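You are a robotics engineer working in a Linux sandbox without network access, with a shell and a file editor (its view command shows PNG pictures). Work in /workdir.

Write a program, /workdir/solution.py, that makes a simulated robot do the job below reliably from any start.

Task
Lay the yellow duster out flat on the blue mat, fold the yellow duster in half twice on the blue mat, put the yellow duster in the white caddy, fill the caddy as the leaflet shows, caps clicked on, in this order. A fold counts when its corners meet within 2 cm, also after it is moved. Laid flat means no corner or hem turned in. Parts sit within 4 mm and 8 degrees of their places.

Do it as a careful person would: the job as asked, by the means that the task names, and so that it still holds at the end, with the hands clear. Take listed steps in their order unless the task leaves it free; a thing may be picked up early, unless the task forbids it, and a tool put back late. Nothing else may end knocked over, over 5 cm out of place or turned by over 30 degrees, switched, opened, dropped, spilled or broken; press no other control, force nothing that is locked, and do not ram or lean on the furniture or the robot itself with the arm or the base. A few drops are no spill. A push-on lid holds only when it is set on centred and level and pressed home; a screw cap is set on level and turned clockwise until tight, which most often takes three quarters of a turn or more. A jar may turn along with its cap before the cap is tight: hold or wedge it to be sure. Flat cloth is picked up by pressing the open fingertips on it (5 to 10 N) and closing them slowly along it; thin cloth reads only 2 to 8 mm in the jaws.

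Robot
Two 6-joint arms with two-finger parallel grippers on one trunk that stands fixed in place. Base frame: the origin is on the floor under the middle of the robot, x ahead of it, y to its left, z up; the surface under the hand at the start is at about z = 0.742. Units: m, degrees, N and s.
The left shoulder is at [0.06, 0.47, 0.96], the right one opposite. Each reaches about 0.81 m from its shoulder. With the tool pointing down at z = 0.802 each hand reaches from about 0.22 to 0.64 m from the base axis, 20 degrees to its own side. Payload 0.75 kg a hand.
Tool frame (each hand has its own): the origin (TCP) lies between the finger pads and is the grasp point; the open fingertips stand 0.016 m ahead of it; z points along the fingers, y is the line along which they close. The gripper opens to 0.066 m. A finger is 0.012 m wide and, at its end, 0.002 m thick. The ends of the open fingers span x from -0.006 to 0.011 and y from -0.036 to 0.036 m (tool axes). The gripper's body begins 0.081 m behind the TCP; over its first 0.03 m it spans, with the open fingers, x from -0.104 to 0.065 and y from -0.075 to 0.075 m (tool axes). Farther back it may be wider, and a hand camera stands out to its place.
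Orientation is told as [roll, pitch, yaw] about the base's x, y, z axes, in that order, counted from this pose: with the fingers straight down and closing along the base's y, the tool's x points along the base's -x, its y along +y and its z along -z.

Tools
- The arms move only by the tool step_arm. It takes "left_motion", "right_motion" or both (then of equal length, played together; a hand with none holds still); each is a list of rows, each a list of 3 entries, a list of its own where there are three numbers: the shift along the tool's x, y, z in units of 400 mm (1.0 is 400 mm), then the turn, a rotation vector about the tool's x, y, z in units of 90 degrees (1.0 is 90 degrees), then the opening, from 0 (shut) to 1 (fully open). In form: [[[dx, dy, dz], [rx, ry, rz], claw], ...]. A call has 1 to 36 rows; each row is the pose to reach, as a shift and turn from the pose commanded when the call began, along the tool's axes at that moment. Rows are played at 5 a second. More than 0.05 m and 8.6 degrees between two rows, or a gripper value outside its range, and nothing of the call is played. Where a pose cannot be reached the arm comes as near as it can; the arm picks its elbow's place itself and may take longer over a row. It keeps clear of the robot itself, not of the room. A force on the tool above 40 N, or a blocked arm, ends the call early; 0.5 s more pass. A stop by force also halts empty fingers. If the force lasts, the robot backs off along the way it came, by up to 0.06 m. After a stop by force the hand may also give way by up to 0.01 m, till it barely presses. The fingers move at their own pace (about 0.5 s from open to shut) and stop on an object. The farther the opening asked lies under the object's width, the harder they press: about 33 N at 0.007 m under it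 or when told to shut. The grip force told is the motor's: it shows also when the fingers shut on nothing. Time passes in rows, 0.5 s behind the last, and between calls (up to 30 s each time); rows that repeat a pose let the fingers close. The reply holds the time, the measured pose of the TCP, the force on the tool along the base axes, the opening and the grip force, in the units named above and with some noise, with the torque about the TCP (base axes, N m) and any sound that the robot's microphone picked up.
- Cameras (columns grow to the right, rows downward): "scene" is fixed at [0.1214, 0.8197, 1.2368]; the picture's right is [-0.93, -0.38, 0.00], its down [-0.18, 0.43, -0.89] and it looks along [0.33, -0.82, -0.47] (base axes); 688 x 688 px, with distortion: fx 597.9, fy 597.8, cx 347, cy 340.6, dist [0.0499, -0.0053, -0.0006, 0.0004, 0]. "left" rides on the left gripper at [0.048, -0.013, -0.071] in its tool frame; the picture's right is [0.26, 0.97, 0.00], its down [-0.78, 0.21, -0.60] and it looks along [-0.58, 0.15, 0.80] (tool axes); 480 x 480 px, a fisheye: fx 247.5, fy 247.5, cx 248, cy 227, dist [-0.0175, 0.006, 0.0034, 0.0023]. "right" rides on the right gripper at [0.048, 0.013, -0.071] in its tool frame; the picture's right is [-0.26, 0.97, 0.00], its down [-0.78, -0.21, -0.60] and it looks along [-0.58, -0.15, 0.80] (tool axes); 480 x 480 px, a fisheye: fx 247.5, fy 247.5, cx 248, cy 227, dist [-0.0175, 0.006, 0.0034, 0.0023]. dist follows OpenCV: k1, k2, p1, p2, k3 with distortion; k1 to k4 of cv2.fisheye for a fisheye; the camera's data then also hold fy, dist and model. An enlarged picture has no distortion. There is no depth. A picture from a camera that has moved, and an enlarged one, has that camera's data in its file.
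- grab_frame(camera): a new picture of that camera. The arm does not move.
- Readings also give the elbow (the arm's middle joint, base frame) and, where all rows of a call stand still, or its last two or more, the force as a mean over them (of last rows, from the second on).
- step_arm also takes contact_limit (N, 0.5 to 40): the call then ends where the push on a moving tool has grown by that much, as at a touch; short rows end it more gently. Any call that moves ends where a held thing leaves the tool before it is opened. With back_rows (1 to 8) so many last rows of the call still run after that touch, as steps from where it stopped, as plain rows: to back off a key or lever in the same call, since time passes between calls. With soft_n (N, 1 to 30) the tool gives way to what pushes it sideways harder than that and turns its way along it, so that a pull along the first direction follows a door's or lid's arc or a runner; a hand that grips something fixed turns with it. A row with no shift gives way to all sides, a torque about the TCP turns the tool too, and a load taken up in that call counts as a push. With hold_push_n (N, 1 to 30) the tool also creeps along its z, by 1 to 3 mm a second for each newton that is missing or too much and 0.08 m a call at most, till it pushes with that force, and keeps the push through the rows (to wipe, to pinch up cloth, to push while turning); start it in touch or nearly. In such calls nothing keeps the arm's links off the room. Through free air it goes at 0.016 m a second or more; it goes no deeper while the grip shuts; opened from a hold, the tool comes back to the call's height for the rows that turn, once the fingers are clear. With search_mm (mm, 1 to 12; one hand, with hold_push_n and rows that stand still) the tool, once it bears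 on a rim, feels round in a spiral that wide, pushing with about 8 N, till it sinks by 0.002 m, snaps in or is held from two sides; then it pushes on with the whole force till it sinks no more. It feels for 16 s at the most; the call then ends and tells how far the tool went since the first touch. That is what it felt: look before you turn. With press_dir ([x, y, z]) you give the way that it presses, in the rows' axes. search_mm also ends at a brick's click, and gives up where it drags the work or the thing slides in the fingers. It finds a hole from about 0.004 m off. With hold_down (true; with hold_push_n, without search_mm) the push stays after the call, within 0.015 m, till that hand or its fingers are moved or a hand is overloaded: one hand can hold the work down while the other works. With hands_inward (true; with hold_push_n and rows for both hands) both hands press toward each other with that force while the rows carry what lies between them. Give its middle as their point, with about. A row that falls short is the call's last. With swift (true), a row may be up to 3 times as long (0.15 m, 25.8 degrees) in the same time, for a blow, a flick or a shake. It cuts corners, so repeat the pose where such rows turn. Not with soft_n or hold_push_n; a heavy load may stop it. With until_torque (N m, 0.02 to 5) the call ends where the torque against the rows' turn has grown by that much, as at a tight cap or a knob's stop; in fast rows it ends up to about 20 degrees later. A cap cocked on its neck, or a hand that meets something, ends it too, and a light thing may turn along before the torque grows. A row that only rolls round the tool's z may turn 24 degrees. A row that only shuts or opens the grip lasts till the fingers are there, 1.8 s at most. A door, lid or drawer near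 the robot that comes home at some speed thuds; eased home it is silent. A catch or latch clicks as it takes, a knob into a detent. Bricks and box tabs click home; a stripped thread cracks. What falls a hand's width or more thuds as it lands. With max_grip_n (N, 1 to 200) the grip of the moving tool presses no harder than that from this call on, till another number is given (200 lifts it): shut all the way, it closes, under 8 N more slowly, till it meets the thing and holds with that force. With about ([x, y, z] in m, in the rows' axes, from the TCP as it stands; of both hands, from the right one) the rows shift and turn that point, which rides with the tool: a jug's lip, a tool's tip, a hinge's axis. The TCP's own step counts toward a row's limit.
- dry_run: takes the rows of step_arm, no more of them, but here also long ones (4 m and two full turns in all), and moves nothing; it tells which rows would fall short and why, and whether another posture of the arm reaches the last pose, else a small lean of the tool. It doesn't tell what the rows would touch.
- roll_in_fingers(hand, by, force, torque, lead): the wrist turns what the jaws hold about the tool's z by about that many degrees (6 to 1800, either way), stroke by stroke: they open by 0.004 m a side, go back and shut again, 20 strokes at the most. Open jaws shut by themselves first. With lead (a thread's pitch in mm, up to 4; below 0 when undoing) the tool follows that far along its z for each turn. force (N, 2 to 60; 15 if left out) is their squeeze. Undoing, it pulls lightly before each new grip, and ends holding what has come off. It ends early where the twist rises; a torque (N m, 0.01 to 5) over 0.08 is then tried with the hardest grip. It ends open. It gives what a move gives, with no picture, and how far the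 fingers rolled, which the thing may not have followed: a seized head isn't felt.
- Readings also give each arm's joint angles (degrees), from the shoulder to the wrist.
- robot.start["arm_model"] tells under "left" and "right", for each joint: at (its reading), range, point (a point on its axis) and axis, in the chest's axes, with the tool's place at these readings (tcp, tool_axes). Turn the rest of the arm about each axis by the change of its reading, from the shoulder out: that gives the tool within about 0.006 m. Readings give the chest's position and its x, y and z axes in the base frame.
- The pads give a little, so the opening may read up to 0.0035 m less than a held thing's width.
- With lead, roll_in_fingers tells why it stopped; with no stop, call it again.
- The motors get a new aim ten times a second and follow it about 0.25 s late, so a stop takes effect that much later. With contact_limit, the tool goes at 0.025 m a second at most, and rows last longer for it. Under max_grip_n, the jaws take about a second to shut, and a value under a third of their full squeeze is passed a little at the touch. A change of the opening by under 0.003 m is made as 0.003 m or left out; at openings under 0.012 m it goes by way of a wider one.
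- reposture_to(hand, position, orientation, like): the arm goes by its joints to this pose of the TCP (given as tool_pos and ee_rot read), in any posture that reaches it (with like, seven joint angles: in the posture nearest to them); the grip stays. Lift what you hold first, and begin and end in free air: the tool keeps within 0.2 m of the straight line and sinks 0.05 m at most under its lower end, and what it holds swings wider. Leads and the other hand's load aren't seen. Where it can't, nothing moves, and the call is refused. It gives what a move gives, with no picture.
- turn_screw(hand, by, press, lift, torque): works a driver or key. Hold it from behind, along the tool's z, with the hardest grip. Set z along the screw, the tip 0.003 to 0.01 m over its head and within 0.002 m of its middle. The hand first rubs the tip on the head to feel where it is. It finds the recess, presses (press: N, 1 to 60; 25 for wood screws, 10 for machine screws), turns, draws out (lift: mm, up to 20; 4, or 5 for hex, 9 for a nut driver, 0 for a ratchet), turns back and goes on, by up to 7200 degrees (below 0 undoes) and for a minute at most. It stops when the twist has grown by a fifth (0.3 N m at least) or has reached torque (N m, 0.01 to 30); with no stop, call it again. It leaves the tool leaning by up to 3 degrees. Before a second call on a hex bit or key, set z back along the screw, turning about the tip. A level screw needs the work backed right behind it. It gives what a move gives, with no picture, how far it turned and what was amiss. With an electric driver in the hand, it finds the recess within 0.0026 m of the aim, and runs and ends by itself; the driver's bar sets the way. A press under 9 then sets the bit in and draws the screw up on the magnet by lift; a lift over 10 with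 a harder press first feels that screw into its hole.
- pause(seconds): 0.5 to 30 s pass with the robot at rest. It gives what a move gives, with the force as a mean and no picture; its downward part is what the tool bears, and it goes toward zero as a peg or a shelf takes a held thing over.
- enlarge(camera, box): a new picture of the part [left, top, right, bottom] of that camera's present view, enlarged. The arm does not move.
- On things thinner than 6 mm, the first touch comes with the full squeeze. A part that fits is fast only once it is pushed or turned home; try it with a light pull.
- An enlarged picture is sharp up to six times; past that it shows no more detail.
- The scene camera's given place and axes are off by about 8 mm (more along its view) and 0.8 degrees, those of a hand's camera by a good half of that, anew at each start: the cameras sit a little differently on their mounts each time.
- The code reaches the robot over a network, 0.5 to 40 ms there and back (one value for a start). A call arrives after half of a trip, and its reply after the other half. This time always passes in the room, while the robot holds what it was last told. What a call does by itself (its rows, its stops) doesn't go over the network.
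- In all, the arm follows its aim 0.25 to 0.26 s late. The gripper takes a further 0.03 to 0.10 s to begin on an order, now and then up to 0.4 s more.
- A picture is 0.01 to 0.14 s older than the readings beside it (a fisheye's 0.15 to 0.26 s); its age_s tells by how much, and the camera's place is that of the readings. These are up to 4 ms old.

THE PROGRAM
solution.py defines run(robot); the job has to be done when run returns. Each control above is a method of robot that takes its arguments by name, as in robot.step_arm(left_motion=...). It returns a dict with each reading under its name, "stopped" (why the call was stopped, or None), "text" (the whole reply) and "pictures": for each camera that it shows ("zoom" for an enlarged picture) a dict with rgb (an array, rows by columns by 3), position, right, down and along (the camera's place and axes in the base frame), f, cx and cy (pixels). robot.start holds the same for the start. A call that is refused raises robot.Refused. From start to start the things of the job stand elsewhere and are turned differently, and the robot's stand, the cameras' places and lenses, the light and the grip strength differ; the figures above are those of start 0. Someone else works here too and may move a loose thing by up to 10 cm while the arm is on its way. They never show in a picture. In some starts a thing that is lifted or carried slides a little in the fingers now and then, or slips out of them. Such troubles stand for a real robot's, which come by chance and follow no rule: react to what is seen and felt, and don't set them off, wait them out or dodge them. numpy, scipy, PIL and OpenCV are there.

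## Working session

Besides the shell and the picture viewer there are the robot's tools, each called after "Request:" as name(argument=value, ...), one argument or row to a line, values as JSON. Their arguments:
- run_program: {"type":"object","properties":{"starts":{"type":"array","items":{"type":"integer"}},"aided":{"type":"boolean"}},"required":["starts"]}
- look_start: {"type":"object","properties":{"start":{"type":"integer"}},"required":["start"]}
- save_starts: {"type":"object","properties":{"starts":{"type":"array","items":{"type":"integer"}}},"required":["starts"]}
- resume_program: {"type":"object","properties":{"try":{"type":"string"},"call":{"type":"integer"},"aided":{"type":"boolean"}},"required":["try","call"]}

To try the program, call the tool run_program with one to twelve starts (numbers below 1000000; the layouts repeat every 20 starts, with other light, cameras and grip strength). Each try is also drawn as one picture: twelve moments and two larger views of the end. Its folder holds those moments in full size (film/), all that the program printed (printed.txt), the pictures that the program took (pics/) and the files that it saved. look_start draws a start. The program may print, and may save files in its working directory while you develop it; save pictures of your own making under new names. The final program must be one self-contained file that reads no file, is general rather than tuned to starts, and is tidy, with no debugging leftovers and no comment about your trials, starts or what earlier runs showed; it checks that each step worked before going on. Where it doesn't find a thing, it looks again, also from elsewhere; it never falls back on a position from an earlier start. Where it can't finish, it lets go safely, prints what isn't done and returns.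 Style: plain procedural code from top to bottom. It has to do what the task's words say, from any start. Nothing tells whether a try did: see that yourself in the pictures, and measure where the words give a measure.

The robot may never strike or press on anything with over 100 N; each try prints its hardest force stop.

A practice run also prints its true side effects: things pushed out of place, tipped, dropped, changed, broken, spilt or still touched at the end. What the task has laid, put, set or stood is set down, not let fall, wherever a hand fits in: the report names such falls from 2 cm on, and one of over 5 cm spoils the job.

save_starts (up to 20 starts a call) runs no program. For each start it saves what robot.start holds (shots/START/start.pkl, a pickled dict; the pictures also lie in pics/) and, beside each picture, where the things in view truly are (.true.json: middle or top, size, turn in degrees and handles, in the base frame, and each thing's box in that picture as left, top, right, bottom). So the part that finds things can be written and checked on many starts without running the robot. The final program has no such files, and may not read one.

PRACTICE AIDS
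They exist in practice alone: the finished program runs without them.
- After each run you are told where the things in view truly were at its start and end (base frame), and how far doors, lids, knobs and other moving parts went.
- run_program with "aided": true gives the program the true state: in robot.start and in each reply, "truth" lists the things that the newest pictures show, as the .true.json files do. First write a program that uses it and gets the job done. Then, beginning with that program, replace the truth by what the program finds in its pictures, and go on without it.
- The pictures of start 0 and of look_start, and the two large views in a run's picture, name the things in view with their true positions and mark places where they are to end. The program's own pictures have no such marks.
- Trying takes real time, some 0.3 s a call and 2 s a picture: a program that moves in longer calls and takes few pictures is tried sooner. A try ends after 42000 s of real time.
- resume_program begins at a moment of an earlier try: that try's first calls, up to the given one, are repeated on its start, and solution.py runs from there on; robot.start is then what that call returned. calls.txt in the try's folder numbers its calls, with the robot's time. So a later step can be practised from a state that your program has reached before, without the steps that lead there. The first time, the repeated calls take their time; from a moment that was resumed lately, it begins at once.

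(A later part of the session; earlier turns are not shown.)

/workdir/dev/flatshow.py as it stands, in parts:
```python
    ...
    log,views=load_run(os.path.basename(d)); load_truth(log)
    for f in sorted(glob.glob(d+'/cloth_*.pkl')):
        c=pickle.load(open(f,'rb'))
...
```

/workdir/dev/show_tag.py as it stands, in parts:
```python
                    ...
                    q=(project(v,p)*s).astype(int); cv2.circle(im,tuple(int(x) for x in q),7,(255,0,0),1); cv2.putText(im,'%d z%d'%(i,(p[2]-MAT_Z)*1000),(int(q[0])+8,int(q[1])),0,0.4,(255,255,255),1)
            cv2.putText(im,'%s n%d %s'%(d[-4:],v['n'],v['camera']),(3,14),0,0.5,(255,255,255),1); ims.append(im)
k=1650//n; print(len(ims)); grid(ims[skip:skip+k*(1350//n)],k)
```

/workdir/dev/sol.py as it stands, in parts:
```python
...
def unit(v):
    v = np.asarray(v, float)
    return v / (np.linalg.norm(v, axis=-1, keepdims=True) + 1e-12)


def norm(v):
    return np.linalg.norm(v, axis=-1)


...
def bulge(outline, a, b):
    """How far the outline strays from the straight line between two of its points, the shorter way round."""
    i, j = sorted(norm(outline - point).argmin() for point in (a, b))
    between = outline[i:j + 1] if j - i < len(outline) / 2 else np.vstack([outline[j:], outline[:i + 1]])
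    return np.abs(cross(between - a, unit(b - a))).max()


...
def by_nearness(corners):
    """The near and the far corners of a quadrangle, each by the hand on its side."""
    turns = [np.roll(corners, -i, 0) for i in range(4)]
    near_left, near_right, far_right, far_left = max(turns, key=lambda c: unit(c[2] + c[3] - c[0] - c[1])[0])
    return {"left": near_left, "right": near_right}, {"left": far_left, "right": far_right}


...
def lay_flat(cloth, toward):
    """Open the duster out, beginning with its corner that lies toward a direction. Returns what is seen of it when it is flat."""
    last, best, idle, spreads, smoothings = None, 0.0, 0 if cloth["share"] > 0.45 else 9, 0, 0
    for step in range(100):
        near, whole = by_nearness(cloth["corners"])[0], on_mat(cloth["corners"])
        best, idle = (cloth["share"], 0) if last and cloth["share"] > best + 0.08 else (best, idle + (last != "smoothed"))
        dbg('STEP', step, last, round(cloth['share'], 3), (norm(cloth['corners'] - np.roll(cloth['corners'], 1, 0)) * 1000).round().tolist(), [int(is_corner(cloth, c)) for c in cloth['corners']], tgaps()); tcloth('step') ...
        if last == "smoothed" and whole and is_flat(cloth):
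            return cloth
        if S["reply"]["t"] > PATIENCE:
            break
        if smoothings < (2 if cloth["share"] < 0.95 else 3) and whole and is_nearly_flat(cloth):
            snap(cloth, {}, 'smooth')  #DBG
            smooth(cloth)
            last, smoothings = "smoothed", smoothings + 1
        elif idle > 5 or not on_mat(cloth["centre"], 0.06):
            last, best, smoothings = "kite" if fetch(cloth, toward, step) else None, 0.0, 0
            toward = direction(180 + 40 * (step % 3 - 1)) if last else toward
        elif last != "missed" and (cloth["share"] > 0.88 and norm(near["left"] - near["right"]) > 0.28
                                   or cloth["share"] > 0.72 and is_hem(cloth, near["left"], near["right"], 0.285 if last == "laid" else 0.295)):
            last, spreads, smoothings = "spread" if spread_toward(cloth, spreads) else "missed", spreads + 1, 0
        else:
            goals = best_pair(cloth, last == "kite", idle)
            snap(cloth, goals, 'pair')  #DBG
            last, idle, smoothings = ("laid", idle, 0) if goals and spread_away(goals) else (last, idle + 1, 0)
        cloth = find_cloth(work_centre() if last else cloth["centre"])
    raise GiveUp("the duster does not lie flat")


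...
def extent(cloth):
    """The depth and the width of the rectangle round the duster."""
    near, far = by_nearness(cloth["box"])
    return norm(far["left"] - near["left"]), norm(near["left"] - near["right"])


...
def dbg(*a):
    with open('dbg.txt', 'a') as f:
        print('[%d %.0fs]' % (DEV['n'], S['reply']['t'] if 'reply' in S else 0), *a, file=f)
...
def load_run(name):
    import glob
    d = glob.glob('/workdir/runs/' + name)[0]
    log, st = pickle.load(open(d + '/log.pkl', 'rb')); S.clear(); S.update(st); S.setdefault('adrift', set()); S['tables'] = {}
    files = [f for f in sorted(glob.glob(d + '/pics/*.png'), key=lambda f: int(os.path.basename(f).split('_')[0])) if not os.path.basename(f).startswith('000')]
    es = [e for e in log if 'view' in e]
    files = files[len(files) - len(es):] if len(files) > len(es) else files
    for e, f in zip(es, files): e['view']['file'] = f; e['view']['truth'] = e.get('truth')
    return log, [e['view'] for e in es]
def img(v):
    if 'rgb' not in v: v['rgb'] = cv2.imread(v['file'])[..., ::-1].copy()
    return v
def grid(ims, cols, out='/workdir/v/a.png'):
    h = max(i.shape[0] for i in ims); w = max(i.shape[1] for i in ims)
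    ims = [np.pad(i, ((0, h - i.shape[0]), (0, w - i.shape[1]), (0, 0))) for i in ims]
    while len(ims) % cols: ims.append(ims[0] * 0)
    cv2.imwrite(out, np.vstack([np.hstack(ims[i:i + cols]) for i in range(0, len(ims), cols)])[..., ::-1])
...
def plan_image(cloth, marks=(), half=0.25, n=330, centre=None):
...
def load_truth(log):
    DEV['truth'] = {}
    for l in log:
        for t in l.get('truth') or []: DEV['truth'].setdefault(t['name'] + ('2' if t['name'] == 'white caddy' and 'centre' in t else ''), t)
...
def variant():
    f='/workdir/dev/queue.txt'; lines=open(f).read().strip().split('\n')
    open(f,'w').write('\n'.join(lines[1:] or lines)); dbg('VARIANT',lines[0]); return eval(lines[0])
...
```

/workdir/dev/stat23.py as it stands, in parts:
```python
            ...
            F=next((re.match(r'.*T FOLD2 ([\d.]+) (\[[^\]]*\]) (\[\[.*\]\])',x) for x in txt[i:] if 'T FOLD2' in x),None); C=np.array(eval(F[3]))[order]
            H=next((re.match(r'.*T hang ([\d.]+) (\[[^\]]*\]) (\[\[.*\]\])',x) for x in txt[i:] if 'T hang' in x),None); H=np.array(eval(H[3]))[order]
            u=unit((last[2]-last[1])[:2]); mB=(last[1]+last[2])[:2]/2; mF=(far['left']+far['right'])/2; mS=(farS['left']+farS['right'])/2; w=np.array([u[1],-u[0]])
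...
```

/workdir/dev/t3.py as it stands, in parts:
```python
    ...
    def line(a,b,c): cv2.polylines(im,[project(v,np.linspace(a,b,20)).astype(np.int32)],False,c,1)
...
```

```bash
cd /workdir; sed -i 's/H=np.array(eval(H\[3\]))\[order\]/H=np.array(eval(H[3]))[order] if H else C/' dev/stat23.py; python3 dev/stat23.py '04[234]_*'
```

```text
5281 r w2.2/ 9.7 N-mB -3.7 C-mB  +4.5 mF-mB  -0.9 mS-mB  +0.8 | C-mF  +5.4 C-mS  +3.6 Cx  -4.7 bow -6 len 312 320 hang -46 | [-112   45] [-38  86] [-106   61] =124
5452 r w2.6/10.3 N-mB -1.6 C-mB  -1.1 mF-mB  -7.8 mS-mB  -5.7 | C-mF  +6.7 C-mS  +4.5 Cx  -3.8 bow -9 len 315 319 hang -17 | [18  3] [-14  -1] [-7 -7] =32
5338 r w3.8/ 8.6 N-mB -0.0 C-mB  +1.5 mF-mB  -0.3 mS-mB  +0.3 | C-mF  +1.8 C-mS  +1.2 Cx  -8.0 bow -12 len 304 304 hang -4 | [15 -9] [-12  12] [-4 12] =34
5380 l w2.2/ 9.2 N-mB -3.7 C-mB  -4.7 mF-mB  -2.2 mS-mB  -2.9 | C-mF  -2.6 C-mS  -1.8 Cx  -6.0 bow -5 len 310 316 hang -26 | [-99  18] [-12  47] [-106   18] =107
4821 r w0.0/ 7.7 N-mB +2.2 C-mB  +7.1 mF-mB  -3.9 mS-mB  -1.3 | C-mF +11.1 C-mS  +8.4 Cx  -2.6 bow -7 len 312 317 hang -6 | [14  0] [ -6 306] [ -3 300] =306
5179 l w2.4/ 8.8 N-mB -1.7 C-mB  -1.4 mF-mB  -0.5 mS-mB  -0.8 | C-mF  -0.9 C-mS  -0.6 Cx  -2.7 bow -3 len 317 323 hang -2 | [8 3] [-6  4] [ 8 11] =17
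4926 l w2.2/ 8.0 N-mB -1.6 C-mB  +2.5 mF-mB  +1.0 mS-mB  +0.3 | C-mF  +1.5 C-mS  +2.2 Cx  -3.2 bow -10 len 312 325 hang +0 | [21 -2] [-5  3] [8 4] =26
4842 r w2.4/ 9.0 N-mB +2.3 C-mB  +4.9 mF-mB  -0.0 mS-mB  +1.2 | C-mF  +4.9 C-mS  +3.6 Cx  -5.8 bow -7 len 306 312 hang +4 | [11 -3] [-4 -1] [5 1] =16
5094 l w3.3/ 8.9 N-mB -1.1 C-mB  -2.5 mF-mB  -1.5 mS-mB  -0.1 | C-mF  -1.1 C-mS  -2.4 Cx  -4.1 bow -6 len 314 320 hang +1 | [ 6 -7] [-4  3] [3 3] =16
5426 l w0.0/ 9.0 N-mB -1.1 C-mB  +5.7 mF-mB  -0.7 mS-mB  -1.0 | C-mF  +6.4 C-mS  +6.7 Cx  -7.6 bow -4 len 310 317 hang +7 | [ -9 -18] [-4  4] [-9 -9] =22
5404 l w2.6/ 8.2 N-mB -3.7 C-mB  +0.8 mF-mB  -2.3 mS-mB  -3.6 | C-mF  +3.2 C-mS  +4.4 Cx  -1.7 bow -6 len 313 325 hang +6 | [ -4 -10] [-3  4] [5 0] =25
5426 l w3.4/ 8.0 N-mB -4.7 C-mB  +2.8 mF-mB  -0.3 mS-mB  -2.9 | C-mF  +3.0 C-mS  +5.7 Cx  -8.1 bow -3 len 314 325 hang +0 | [ 6 -5] [-3  4] [3 4] =20
4800 l w4.3/ 8.5 N-mB -3.5 C-mB  -0.1 mF-mB  +1.2 mS-mB  +1.2 | C-mF  -1.2 C-mS  -1.3 Cx  -4.7 bow -6 len 314 326 hang +3 | [ 2 -9] [-2  4] [2 6] =17
5452 r w2.9/ 7.5 N-mB +1.7 C-mB  -0.8 mF-mB  -1.4 mS-mB  -1.0 | C-mF  +0.5 C-mS  +0.2 Cx  -7.6 bow -6 len 317 321 hang -4 | [55 -3] [-2  8] [-1 -3] =58
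5342 r w3.6/ 9.9 N-mB +2.3 C-mB  +5.5 mF-mB  +1.0 mS-mB  +1.9 | C-mF  +4.4 C-mS  +3.6 Cx  -7.0 bow -4 len 312 316 hang +6 | [ 4 -6] [-1  1] [5 4] =11
4968 l w2.4/ 9.2 N-mB -1.9 C-mB  -0.3 mF-mB  +0.3 mS-mB  +0.4 | C-mF  -0.6 C-mS  -0.7 Cx  -4.7 bow -8 len 310 315 hang +4 | [13  3] [0 1] [8 2] =15
5368 l w2.6/ 8.4 N-mB -1.6 C-mB  +3.0 mF-mB  -1.1 mS-mB  +0.1 | C-mF  +4.1 C-mS  +3.0 Cx  -2.0 bow -4 len 317 319 hang +3 | [  2 -10] [0 5] [5 4] =17
5380 l w3.0/ 9.2 N-mB -1.5 C-mB  -3.2 mF-mB  -0.9 mS-mB  -1.6 | C-mF  -2.4 C-mS  -1.7 Cx  +6.9 bow -2 len 317 326 hang +4 | [ 5 -5] [0 5] [-11  -9] =18
5303 l w2.5/ 9.1 N-mB -1.2 C-mB  +6.2 mF-mB  +0.6 mS-mB  +0.3 | C-mF  +5.7 C-mS  +5.9 Cx  -3.5 bow -6 len 313 320 hang +6 | [ 0 -4] [1 3] [13  9] =20
5509 l w3.9/11.8 N-mB -2.0 C-mB  +2.9 mF-mB  -0.1 mS-mB  +2.1 | C-mF  +3.0 C-mS  +0.8 Cx  -2.1 bow -3 len 318 322 hang +7 | [13 -9] [1 4] [7 0] =17
5010 l w3.8/ 8.4 N-mB +1.1 C-mB  +1.1 mF-mB  -1.8 mS-mB  -2.7 | C-mF  +2.9 C-mS  +3.7 Cx  -7.8 bow -5 len 314 321 hang +4 | [ 9 -4] [2 8] [11 11] =16
5497 l w4.7/ 8.6 N-mB -0.3 C-mB  +3.5 mF-mB  -1.9 mS-mB  -3.5 | C-mF  +5.4 C-mS  +6.9 Cx  -5.8 bow -4 len 315 320 hang +18 | [ 3 -7] [2 5] [6 8] =18
5073 l w4.2/ 7.3 N-mB -3.4 C-mB  +6.4 mF-mB  +0.1 mS-mB  -0.2 | C-mF  +6.3 C-mS  +6.7 Cx  -5.1 bow -3 len 315 320 hang +14 | [ 0 -6] [3 7] [9 6] =19
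5303 l w2.7/ 8.7 N-mB -1.4 C-mB  +5.4 mF-mB  +0.7 mS-mB  -0.3 | C-mF  +4.7 C-mS  +5.8 Cx  -2.2 bow -3 len 313 325 hang +18 | [ -1 -20] [ 3 -1] [14  0] =28
5474 l w3.5/ 9.5 N-mB -1.5 C-mB  +8.5 mF-mB  +2.4 mS-mB  +3.0 | C-mF  +6.1 C-mS  +5.5 Cx  -3.1 bow -3 len 312 320 hang +16 | [ 2 -8] [3 7] [8 6] =18
5342 r w3.3/ 9.9 N-mB +4.9 C-mB  +6.2 mF-mB  +0.1 mS-mB  +2.1 | C-mF  +6.1 C-mS  +4.1 Cx  -5.9 bow -5 len 312 316 hang +7 | [ 9 -7] [4 8] [8 6] =16
5232 r w3.9/ 9.0 N-mB +2.1 C-mB  +8.4 mF-mB  -0.9 mS-mB  -0.2 | C-mF  +9.2 C-mS  +8.6 Cx  -3.6 bow -6 len 311 313 hang +18 | [  0 -11] [12  9] [22  8] =32
5182 r w2.7/ 8.1 N-mB +2.5 C-mB +10.7 mF-mB  -0.4 mS-mB  +0.1 | C-mF +11.1 C-mS +10.7 Cx  -0.9 bow -4 len 314 320 hang +17 | [ 2 -2] [13  5] [  4 -23] =29
4863 l w2.3/ 2.1 N-mB -5.6 C-mB  +5.6 mF-mB  -1.9 mS-mB  -1.4 | C-mF  +7.5 C-mS  +7.0 Cx  +2.3 bow -6 len 314 323 hang +15 | [ 7 -3] [17  3] [37  3] =38
5509 l w2.8/ 0.0 N-mB -2.1 C-mB  +6.4 mF-mB  +1.0 mS-mB  +3.0 | C-mF  +5.4 C-mS  +3.3 Cx  -2.3 bow -6 len 314 321 hang +24 | [21 -2] [19  2] [32  2] =36
5031 l w2.4/ 0.0 N-mB +3.1 C-mB +10.2 mF-mB  -1.0 mS-mB  -0.6 | C-mF +11.2 C-mS +10.8 Cx  -5.4 bow -6 len 313 324 hang +19 | [38 14] [21 10] [21  1] =40
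5338 r w2.8/ 9.0 N-mB -1.4 C-mB  +0.4 mF-mB  -3.8 mS-mB  -3.5 | C-mF  +4.1 C-mS  +3.9 Cx  -5.7 bow -13 len 307 317 hang +22 | [8 0] [22  4] [34  6] =35
5115 l w2.3/ 7.4 N-mB -1.6 C-mB  +8.1 mF-mB  +0.6 mS-mB  +0.9 | C-mF  +7.5 C-mS  +7.2 Cx  -1.5 bow -9 len 311 321 hang +24 | [28  3] [24  3] [53  4] =53
5497 l w4.3/ 8.3 N-mB -3.6 C-mB  -0.3 mF-mB  -0.9 mS-mB  -0.6 | C-mF  +0.6 C-mS  +0.3 Cx  -1.0 bow -4 len 315 324 hang +2 | [ 2 29] [26 -9] [67 -5] =76
4989 l w2.4/ 8.4 N-mB -3.9 C-mB  +3.6 mF-mB  -2.1 mS-mB  -3.8 | C-mF  +5.7 C-mS  +7.4 Cx  -3.6 bow -7 len 312 321 hang +33 | [5 2] [31  5] [37 -6] =37
5241 r w0.0/10.1 N-mB -2.7 C-mB  +4.9 mF-mB  -0.7 mS-mB  +1.1 | C-mF  +5.6 C-mS  +3.8 Cx  -2.5 bow -7 len 312 323 hang +35 | [ -2 -11] [31 34] [36 35] =59
```

```bash
cd /workdir; cat > dev/pk6.py <<'E'
import sys,glob,os,re
sys.path.insert(0,'/workdir/dev')
from sol import *
ims=[]
for pat in sys.argv[2:]:
  for d in sorted(glob.glob('/workdir/runs/'+pat)):
    log,views=load_run(os.path.basename(d)); load_truth(log)
    for f in sorted(glob.glob(d+'/cloth_*.pkl')):
        c=pickle.load(open(f,'rb'))
        if c['tag'] not in sys.argv[1].split(','): continue
        c['views']=[img(v) for v in views if v['n'] in c['views']]; c['tips']=[]
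        im=plan_image(c,c['marks'],0.19,360); cv2.putText(im,'%s n%d %s'%(d[-4:],c['views'][0]['n'],c['tag']),(3,12),0,0.42,(255,255,255),1); ims.append(im)
grid(ims,3 if len(ims)%3==0 and len(ims)<10 else 6 if len(ims)>12 else 4)
E
python3 dev/pk6.py flat,FOLD1,strip '044_*5338' '044_*5452' '044_*5474' '044_*5368'
```

```text
(no output)
```

View /workdir/v/a.png

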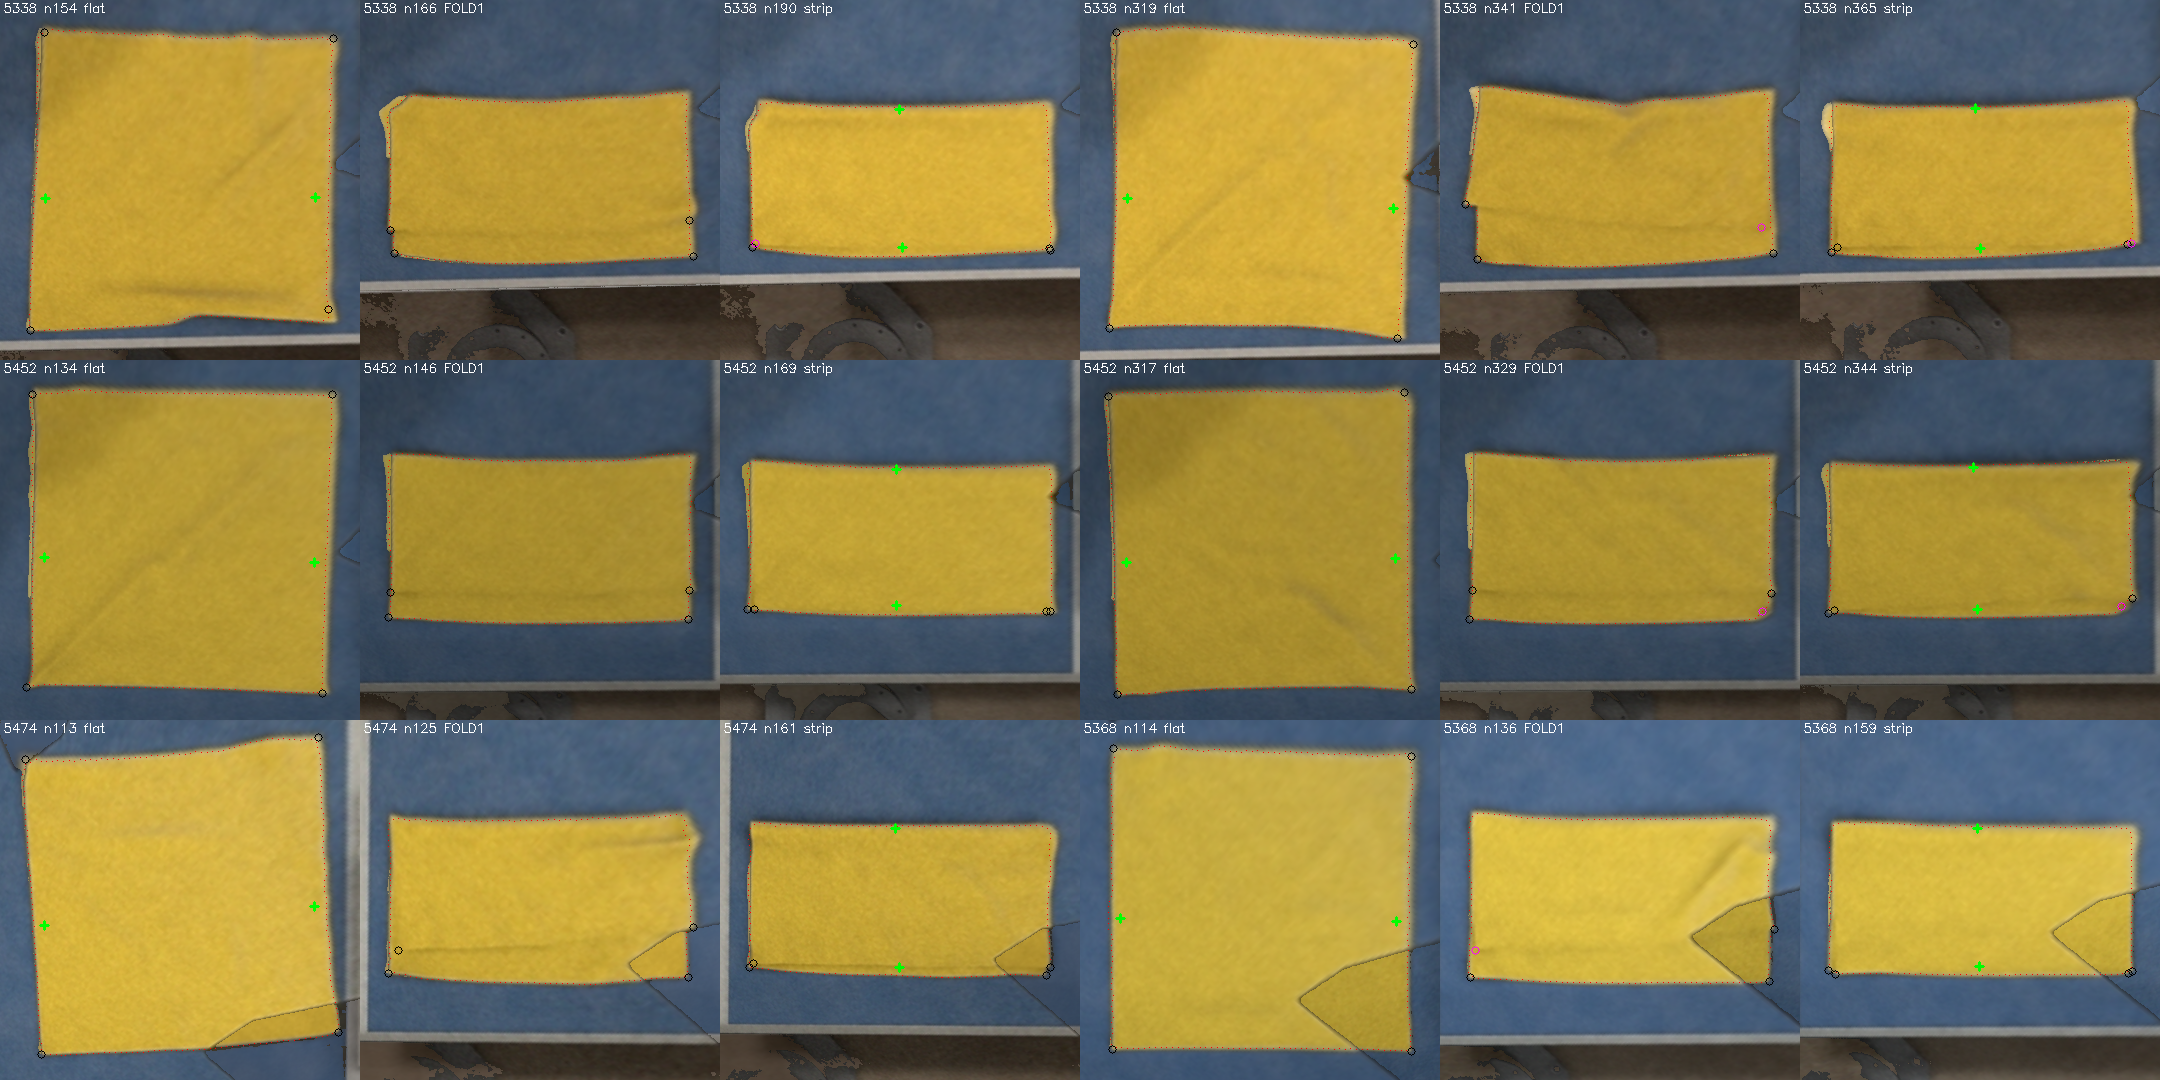

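```bash
cd /workdir; cat > dev/stat24.py <<'E'
import sys,glob,os,re
sys.path.insert(0,'/workdir/dev')
from sol import *
rows=[]
def local(c):
    near,far=by_nearness(c['box']); o=c['outline']; u=unit(near['right']-near['left']); w=unit(far['left']-near['left']); a=(o-near['left'])@u; b=(o-near['left'])@w
    return [np.ptp(b[a<.06]),np.ptp(b[(a<.06)&(a>.012)]),np.ptp(a[b<.06]),np.ptp(a[(b<.1)&(b>.02)]),*extent(c)]
for pat in sys.argv[1:]:
 for d in sorted(glob.glob('/workdir/runs/'+pat)):
    order=None; line={}
    for l in open(d+'/dbg.txt'):
        t=re.match(r'\[(\d+) (\d+)s\] (.*)',l)
        if not t: continue
        n,s,r=t.groups(); n=int(n)
        if r.startswith('ORDER'): order=eval(r[6:]); line={}; rows.append(line)
        m=re.match(r'T (\w+) ([\d.]+) (\[[^\]]*\]) (\[\[.*\]\])',r)
        if m and order and m[1] in('FOLD2','EVEN2','TRAY'):
            C=np.array(eval(m[4]))[order]; c=pickle.load(open(d+'/cloth_%04d.pkl'%n,'rb'))
            s3=max(norm(a-b) for a in C for b in C); s2=max(norm((a-b)[:2]) for a in C for b in C)
            line.setdefault('k',s2); line.setdefault('t',d[-4:]); f=lambda v:'%d,%d'%(v[0],v[1])
            line['t']+=' | %s %s %.2f %d/%d %s'%(m[1][0],' '.join('%d'%round(x*1000) for x in local(c)),c['share'],s2,s3,' '.join(f(C[i]-C[1]) for i in (0,2,3)).ljust(19) if m[1]!='EVEN2' else '')
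for r in sorted([r for r in rows if r and r['k']<60],key=lambda r:r['k']): print(r['t'])
E
python3 dev/stat24.py '04[234]_*'
```

```text
5342 | F 162 162 162 164 163 165 0.27 10/11 4,-6 -1,1 5,4       | E 164 164 163 165 165 166 0.27 10/11  | T 161 160 160 161 161 162 0.26 9/11 3,-7 -1,1 8,1      
5426 | F 166 166 165 165 169 165 0.27 12/20 6,-5 -3,4 3,4       | E 169 169 163 163 172 163 0.27 12/20 
4968 | F 163 163 162 164 164 164 0.26 13/15 13,3 0,1 8,2        | E 165 165 163 166 166 167 0.27 11/13  | T 161 161 162 162 164 162 0.26 8/11 6,-3 2,4 0,2       
5404 | F 163 163 163 163 163 164 0.26 14/25 -4,-10 -3,4 5,0     | E 163 163 163 163 167 163 0.27 14/25  | T 162 162 170 169 163 170 0.27 19/29 -4,-14 -4,2 5,-15  
5094 | F 165 165 166 168 165 168 0.27 14/16 6,-7 -4,3 3,3       | E 171 171 164 164 172 166 0.27 18/21  | T 167 167 162 162 170 162 0.27 12/16 4,-6 -7,0 -4,-2    
4800 | F 162 162 164 165 165 165 0.27 15/17 2,-9 -2,4 2,6       | E 162 162 164 166 166 167 0.27 13/17  | T 163 162 161 161 164 162 0.26 9/13 1,-9 3,0 4,0       
5073 | F 161 161 161 162 163 162 0.26 15/19 0,-6 3,7 9,6        | E 172 172 161 161 172 161 0.27 13/15  | T 164 164 160 160 165 160 0.26 8/11 5,-5 8,2 7,1       
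4842 | F 167 167 160 162 167 163 0.27 15/16 11,-3 -4,-1 5,1     | E 164 164 162 162 169 165 0.27 8/11  | T 165 164 161 161 168 161 0.27 8/10 5,-4 -1,0 7,4      
5368 | F 162 162 165 166 162 167 0.27 15/17 2,-10 0,5 5,4       | E 164 164 166 166 164 166 0.27 15/17  | T 163 163 172 171 163 172 0.27 12/15 -1,-10 0,2 0,-10   
5474 | F 162 162 162 162 164 163 0.26 15/18 2,-8 3,7 8,6        | E 164 164 163 163 167 163 0.27 15/18  | T 162 162 166 161 162 166 0.26 13/17 1,-7 4,4 11,2      
5497 | F 163 163 163 163 168 163 0.27 15/18 3,-7 2,5 6,8        | E 165 165 163 163 172 163 0.27 15/18 
5010 | F 162 162 162 163 162 165 0.27 15/16 9,-4 2,8 11,11      | E 164 164 165 165 166 165 0.27 16/16  | T 163 162 161 161 164 161 0.26 8/9 5,-5 2,0 5,3       
5179 | F 166 166 160 162 166 164 0.26 15/17 8,3 -6,4 8,11       | E 165 165 161 163 166 165 0.27 13/13  | T 167 167 169 170 168 171 0.27 10/10 5,1 -5,3 0,5       
5342 | F 169 169 164 165 170 165 0.28 15/16 9,-7 4,8 8,6        | E 172 172 166 166 172 166 0.28 15/16 
5509 | F 162 162 165 166 164 167 0.27 17/17 13,-9 1,4 7,0       | E 166 166 166 167 167 167 0.28 17/17  | T 161 161 172 172 164 174 0.27 20/22 13,-14 -2,0 -1,-17 
5380 | F 171 171 173 173 171 173 0.28 17/18 5,-5 0,5 -11,-9    
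5303 | F 167 167 164 164 167 164 0.27 18/20 0,-4 1,3 13,9       | E 167 167 164 164 168 164 0.27 18/20  | T 165 165 159 159 165 161 0.27 21/23 -2,-4 2,4 15,9     
5426 | F 165 165 171 172 165 175 0.27 22/22 -9,-18 -4,4 -9,-9  
5303 | F 168 168 166 166 170 166 0.27 25/28 -1,-20 3,-1 14,0    | E 171 171 165 165 176 165 0.28 25/28 
4926 | F 172 172 162 165 172 168 0.28 26/26 21,-2 -5,3 8,4      | E 172 172 164 167 175 171 0.28 31/31  | T 173 173 169 172 173 175 0.28 29/29 19,1 -10,-1 3,1    
5232 | F 169 169 163 163 169 163 0.26 29/32 0,-11 12,9 22,8     | E 165 165 163 164 165 164 0.27 17/20  | T 161 161 159 159 164 160 0.26 12/18 0,-9 3,2 6,2       
5182 | F 165 165 160 160 167 160 0.26 29/29 2,-2 13,5 4,-23     | E 168 168 171 171 168 171 0.26 23/23  | T 164 164 172 171 165 172 0.27 25/25 1,-7 15,14 4,-2    
5509 | F 176 176 162 162 176 162 0.27 32/36 21,-2 19,2 32,2    
5452 | F 171 171 159 162 171 166 0.27 32/32 18,3 -14,-1 -7,-7   | E 173 173 160 164 173 167 0.27 32/32 
5338 | F 166 166 166 167 166 169 0.27 34/34 15,-9 -12,12 -4,12  | E 166 166 164 165 170 165 0.27 34/34 
5338 | F 173 173 162 164 173 164 0.28 34/35 8,0 22,4 34,6      
4863 | F 184 184 162 162 184 162 0.27 37/38 7,-3 17,3 37,3      | E 170 170 163 163 173 163 0.27 28/28  | T 167 167 163 163 169 163 0.27 23/23 18,-1 -5,2 8,0     
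4989 | F 178 178 164 169 178 173 0.29 37/37 5,2 31,5 37,-6      | E 168 168 168 168 168 168 0.27 24/24  | T 173 173 172 172 173 172 0.28 50/52 3,-4 21,0 -13,-37  
5031 | F 177 177 160 160 177 160 0.26 40/40 38,14 21,10 21,1    | E 178 178 161 161 178 161 0.26 40/40  | T 175 174 169 169 175 169 0.27 39/41 34,9 17,11 9,-22   
5115 | F 191 191 159 161 191 163 0.29 53/53 28,3 24,3 53,4      | E 185 185 163 170 188 175 0.30 53/53  | T 201 201 160 162 201 168 0.31 65/65 35,-5 -30,-9 -3,-6 
5452 | F 175 175 155 157 175 162 0.27 58/58 55,-3 -2,8 -1,-3   
5241 | F 185 185 177 177 185 177 0.30 59/59 -2,-11 31,34 36,35  | E 177 177 178 178 180 178 0.30 49/49  | T 179 179 181 181 179 181 0.29 51/51 2,-2 35,38 16,13   
```

```bash
cd /workdir; cat > dev/stat25.py <<'E'
import sys,glob,os,re
sys.path.insert(0,'/workdir/dev')
from sol import *
rows=[]
for pat in sys.argv[1:]:
 for d in sorted(glob.glob('/workdir/runs/'+pat)):
    sm=0
    for l in open(d+'/dbg.txt'):
        t=re.match(r'\[(\d+) (\d+)s\] (.*)',l)
        if not t: continue
        n,s,r=t.groups(); n=int(n)
        if r.startswith('STEP'): sm=sm+1 if 'smoothed' in r else 0
        m=re.match(r'T FLAT ([\d.]+) (\[[^\]]*\]) (\[\[.*\]\])',r)
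        if m:
            C=np.array(eval(m[3])); c=pickle.load(open(d+'/cloth_%04d.pkl'%n,'rb')); K=c['corners']
            off=[round(min(norm(K*1000-p[:2]))) for p in C]
            rows.append((float(m[1]),'%s n%d sm%d open %s sides %s z %s off %s | share %.3f sides %s bulge %s ang %s'%(d[-4:],n,sm,m[1],eval(m[2]),C[:,2].tolist(),off,c['share'],(norm(K-np.roll(K,1,0))*1000).round().astype(int).tolist(),[round(1000*bulge(c['outline'],a,b)) for a,b in zip(K,np.roll(K,1,0))],[round(min(c['tips'],key=lambda t:norm(t['at']-k))['angle']) for k in K])))
for _,r in sorted(rows): print(r.replace(', ',','))
E
python3 dev/stat25.py '04[234]_*'
```

```text
5404 n357 sm1 open 0.94 sides [317,302,300,296,432,427] z [4,1,2,1] off [1,2,4,18] | share 0.971 sides [306,317,314,304] bulge [4,3,12,6] ang [87,85,102,107]
5338 n155 sm1 open 0.95 sides [305,316,316,286,444,420] z [1,6,5,1] off [2,7,2,15] | share 0.976 sides [317,302,310,320] bulge [11,3,5,4] ang [88,88,91,87]
5031 n104 sm1 open 0.96 sides [313,308,314,318,444,442] z [6,4,10,1] off [4,7,8,2] | share 0.998 sides [312,305,321,318] bulge [5,4,4,5] ang [81,97,88,86]
5281 n328 sm1 open 0.96 sides [307,313,315,306,438,440] z [12,6,9,8] off [4,3,7,3] | share 0.995 sides [309,304,320,320] bulge [4,7,5,6] ang [65,80,95,81]
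5426 n390 sm2 open 0.96 sides [313,309,290,312,444,421] z [2,10,2,1] off [1,7,2,10] | share 0.983 sides [317,314,302,313] bulge [6,11,4,5] ang [86,90,96,110]
4905 n107 sm1 open 0.97 sides [318,304,316,316,445,442] z [1,1,9,1] off [1,1,12,2] | share 0.990 sides [304,304,318,318] bulge [3,3,4,3] ang [87,98,92,82]
4947 n108 sm1 open 0.97 sides [315,313,311,315,441,446] z [8,2,10,4] off [6,4,7,3] | share 0.991 sides [310,309,319,316] bulge [5,5,5,6] ang [85,93,86,87]
4968 n107 sm1 open 0.97 sides [315,308,313,316,442,443] z [3,2,13,1] off [1,8,8,3] | share 0.994 sides [302,315,318,313] bulge [2,4,4,6] ang [92,90,98,85]
5182 n115 sm1 open 0.97 sides [314,305,316,318,440,446] z [1,4,11,1] off [1,1,10,1] | share 0.981 sides [305,305,319,314] bulge [5,3,4,4] ang [89,94,94,94]
5232 n158 sm2 open 0.97 sides [309,317,313,308,443,439] z [13,8,1,1] off [6,5,4,3] | share 0.990 sides [306,319,317,318] bulge [11,4,6,3] ang [94,93,85,61]
5338 n320 sm1 open 0.97 sides [313,315,312,306,440,440] z [1,1,3,10] off [3,3,5,1] | share 0.990 sides [307,317,314,312] bulge [10,4,7,7] ang [88,99,111,78]
5380 n148 sm1 open 0.97 sides [316,307,313,314,441,444] z [10,15,7,3] off [6,7,2,2] | share 1.014 sides [312,320,320,312] bulge [4,3,4,8] ang [86,96,89,88]
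5509 n115 sm1 open 0.97 sides [316,314,307,317,446,441] z [1,8,9,2] off [3,4,11,2] | share 0.987 sides [302,313,317,307] bulge [4,3,4,5] ang [88,102,99,92]
4800 n143 sm1 open 0.98 sides [309,315,315,314,441,445] z [3,3,4,1] off [4,10,2,3] | share 1.014 sides [314,315,319,316] bulge [3,4,7,4] ang [92,92,94,87]
4821 n122 sm2 open 0.98 sides [312,311,312,319,443,443] z [1,11,9,1] off [2,7,9,2] | share 1.029 sides [318,317,319,314] bulge [5,9,4,8] ang [90,95,102,90]
4842 n126 sm1 open 0.98 sides [318,310,315,315,446,444] z [1,1,5,4] off [4,1,2,3] | share 0.991 sides [320,309,316,318] bulge [5,8,5,5] ang [83,69,89,88]
4863 n127 sm2 open 0.98 sides [316,311,312,313,446,439] z [3,9,6,12] off [3,6,2,3] | share 1.015 sides [315,316,315,318] bulge [4,3,4,4] ang [91,96,90,87]
4884 n114 sm1 open 0.98 sides [317,312,313,315,446,443] z [2,10,8,1] off [3,4,6,2] | share 1.012 sides [310,310,315,320] bulge [4,3,6,4] ang [87,101,100,91]
4926 n107 sm1 open 0.98 sides [314,313,314,314,439,449] z [1,2,10,1] off [2,1,1,4] | share 0.998 sides [314,314,314,310] bulge [3,7,4,7] ang [90,71,91,102]
4989 n107 sm1 open 0.98 sides [316,311,313,318,447,443] z [1,2,10,2] off [2,2,10,2] | share 0.992 sides [303,320,318,308] bulge [3,4,6,3] ang [90,90,92,85]
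5052 n130 sm1 open 0.98 sides [312,315,317,314,443,446] z [4,2,1,1] off [2,4,4,4] | share 1.001 sides [316,308,313,321] bulge [6,7,6,5] ang [86,83,107,101]
5073 n106 sm1 open 0.98 sides [314,311,312,317,445,442] z [1,8,9,4] off [5,6,9,2] | share 0.999 sides [305,319,314,311] bulge [3,4,5,3] ang [92,96,97,89]
5157 n139 sm1 open 0.98 sides [315,314,314,311,444,443] z [6,6,5,12] off [6,2,1,4] | share 1.017 sides [315,313,321,315] bulge [4,4,3,5] ang [81,97,87,99]
5241 n114 sm1 open 0.98 sides [318,313,308,318,444,446] z [1,1,12,11] off [1,0,10,9] | share 1.015 sides [304,313,323,317] bulge [3,6,4,4] ang [86,103,97,89]
5303 n232 sm1 open 0.98 sides [315,317,310,309,443,441] z [1,3,5,13] off [4,1,1,10] | share 1.010 sides [318,318,317,318] bulge [3,8,7,4] ang [77,100,101,93]
5303 n422 sm2 open 0.98 sides [314,309,310,314,439,442] z [1,7,13,11] off [2,6,5,3] | share 1.003 sides [316,317,311,309] bulge [10,5,8,6] ang [101,83,87,106]
5342 n170 sm1 open 0.98 sides [310,316,315,312,444,442] z [12,4,1,15] off [9,1,0,6] | share 0.997 sides [320,317,311,317] bulge [7,9,4,7] ang [80,94,102,87]
5342 n338 sm1 open 0.98 sides [313,315,316,312,443,446] z [5,1,1,2] off [2,3,6,1] | share 1.003 sides [318,316,311,319] bulge [6,5,6,5] ang [88,85,101,102]
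5380 n353 sm3 open 0.98 sides [311,311,313,315,446,438] z [6,12,7,4] off [2,2,4,5] | share 0.996 sides [313,314,317,319] bulge [8,11,4,6] ang [95,93,99,86]
5426 n223 sm1 open 0.98 sides [317,313,311,315,442,446] z [4,1,11,1] off [1,1,8,5] | share 0.993 sides [317,307,312,315] bulge [2,3,5,6] ang [90,77,94,85]
5474 n114 sm1 open 0.98 sides [313,311,313,315,440,445] z [3,2,2,6] off [3,3,4,1] | share 1.008 sides [314,319,312,315] bulge [4,7,7,7] ang [101,95,98,91]
5497 n131 sm1 open 0.98 sides [316,313,314,312,447,441] z [1,3,10,1] off [5,3,5,4] | share 1.002 sides [313,313,313,313] bulge [4,4,3,5] ang [85,81,91,98]
5094 n106 sm1 open 0.99 sides [317,313,314,313,443,446] z [6,12,6,3] off [2,5,2,4] | share 1.009 sides [309,316,318,318] bulge [6,2,5,4] ang [86,86,101,79]
5115 n180 sm1 open 0.99 sides [313,312,310,314,441,443] z [1,1,1,9] off [1,3,1,10] | share 1.004 sides [320,313,309,318] bulge [4,5,5,7] ang [87,90,109,105]
5179 n119 sm2 open 0.99 sides [308,316,315,313,440,445] z [3,8,2,1] off [3,5,1,2] | share 1.022 sides [313,315,309,320] bulge [4,4,6,7] ang [104,95,101,99]
5404 n130 sm2 open 0.99 sides [316,313,311,312,448,438] z [1,11,7,2] off [5,1,2,4] | share 1.015 sides [311,312,319,320] bulge [3,7,5,4] ang [74,102,104,99]
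5452 n135 sm1 open 0.99 sides [317,311,314,316,449,441] z [1,4,8,7] off [1,3,6,1] | share 1.003 sides [308,315,319,307] bulge [3,3,5,4] ang [93,91,86,81]
5452 n318 sm1 open 0.99 sides [311,316,314,315,447,441] z [5,1,3,1] off [2,2,4,5] | share 1.012 sides [319,310,318,320] bulge [4,6,5,6] ang [90,79,103,95]
5509 n297 sm1 open 0.99 sides [315,314,312,310,446,439] z [2,1,5,15] off [2,1,1,10] | share 1.010 sides [312,316,316,318] bulge [5,3,4,4] ang [92,101,91,79]
5010 n129 sm1 open 1.0 sides [316,318,315,314,446,447] z [1,1,4,1] off [2,3,2,2] | share 1.006 sides [313,315,317,314] bulge [3,2,5,5] ang [88,86,92,88]
5368 n115 sm1 open 1.0 sides [315,318,317,313,443,450] z [4,1,5,1] off [3,3,1,1] | share 1.019 sides [317,315,316,314] bulge [3,5,8,4] ang [86,93,101,86]
5497 n428 sm3 open 1.0 sides [315,315,315,314,448,443] z [1,1,1,1] off [1,3,2,2] | share 1.013 sides [315,315,317,319] bulge [6,5,5,5] ang [89,96,112,86]
```

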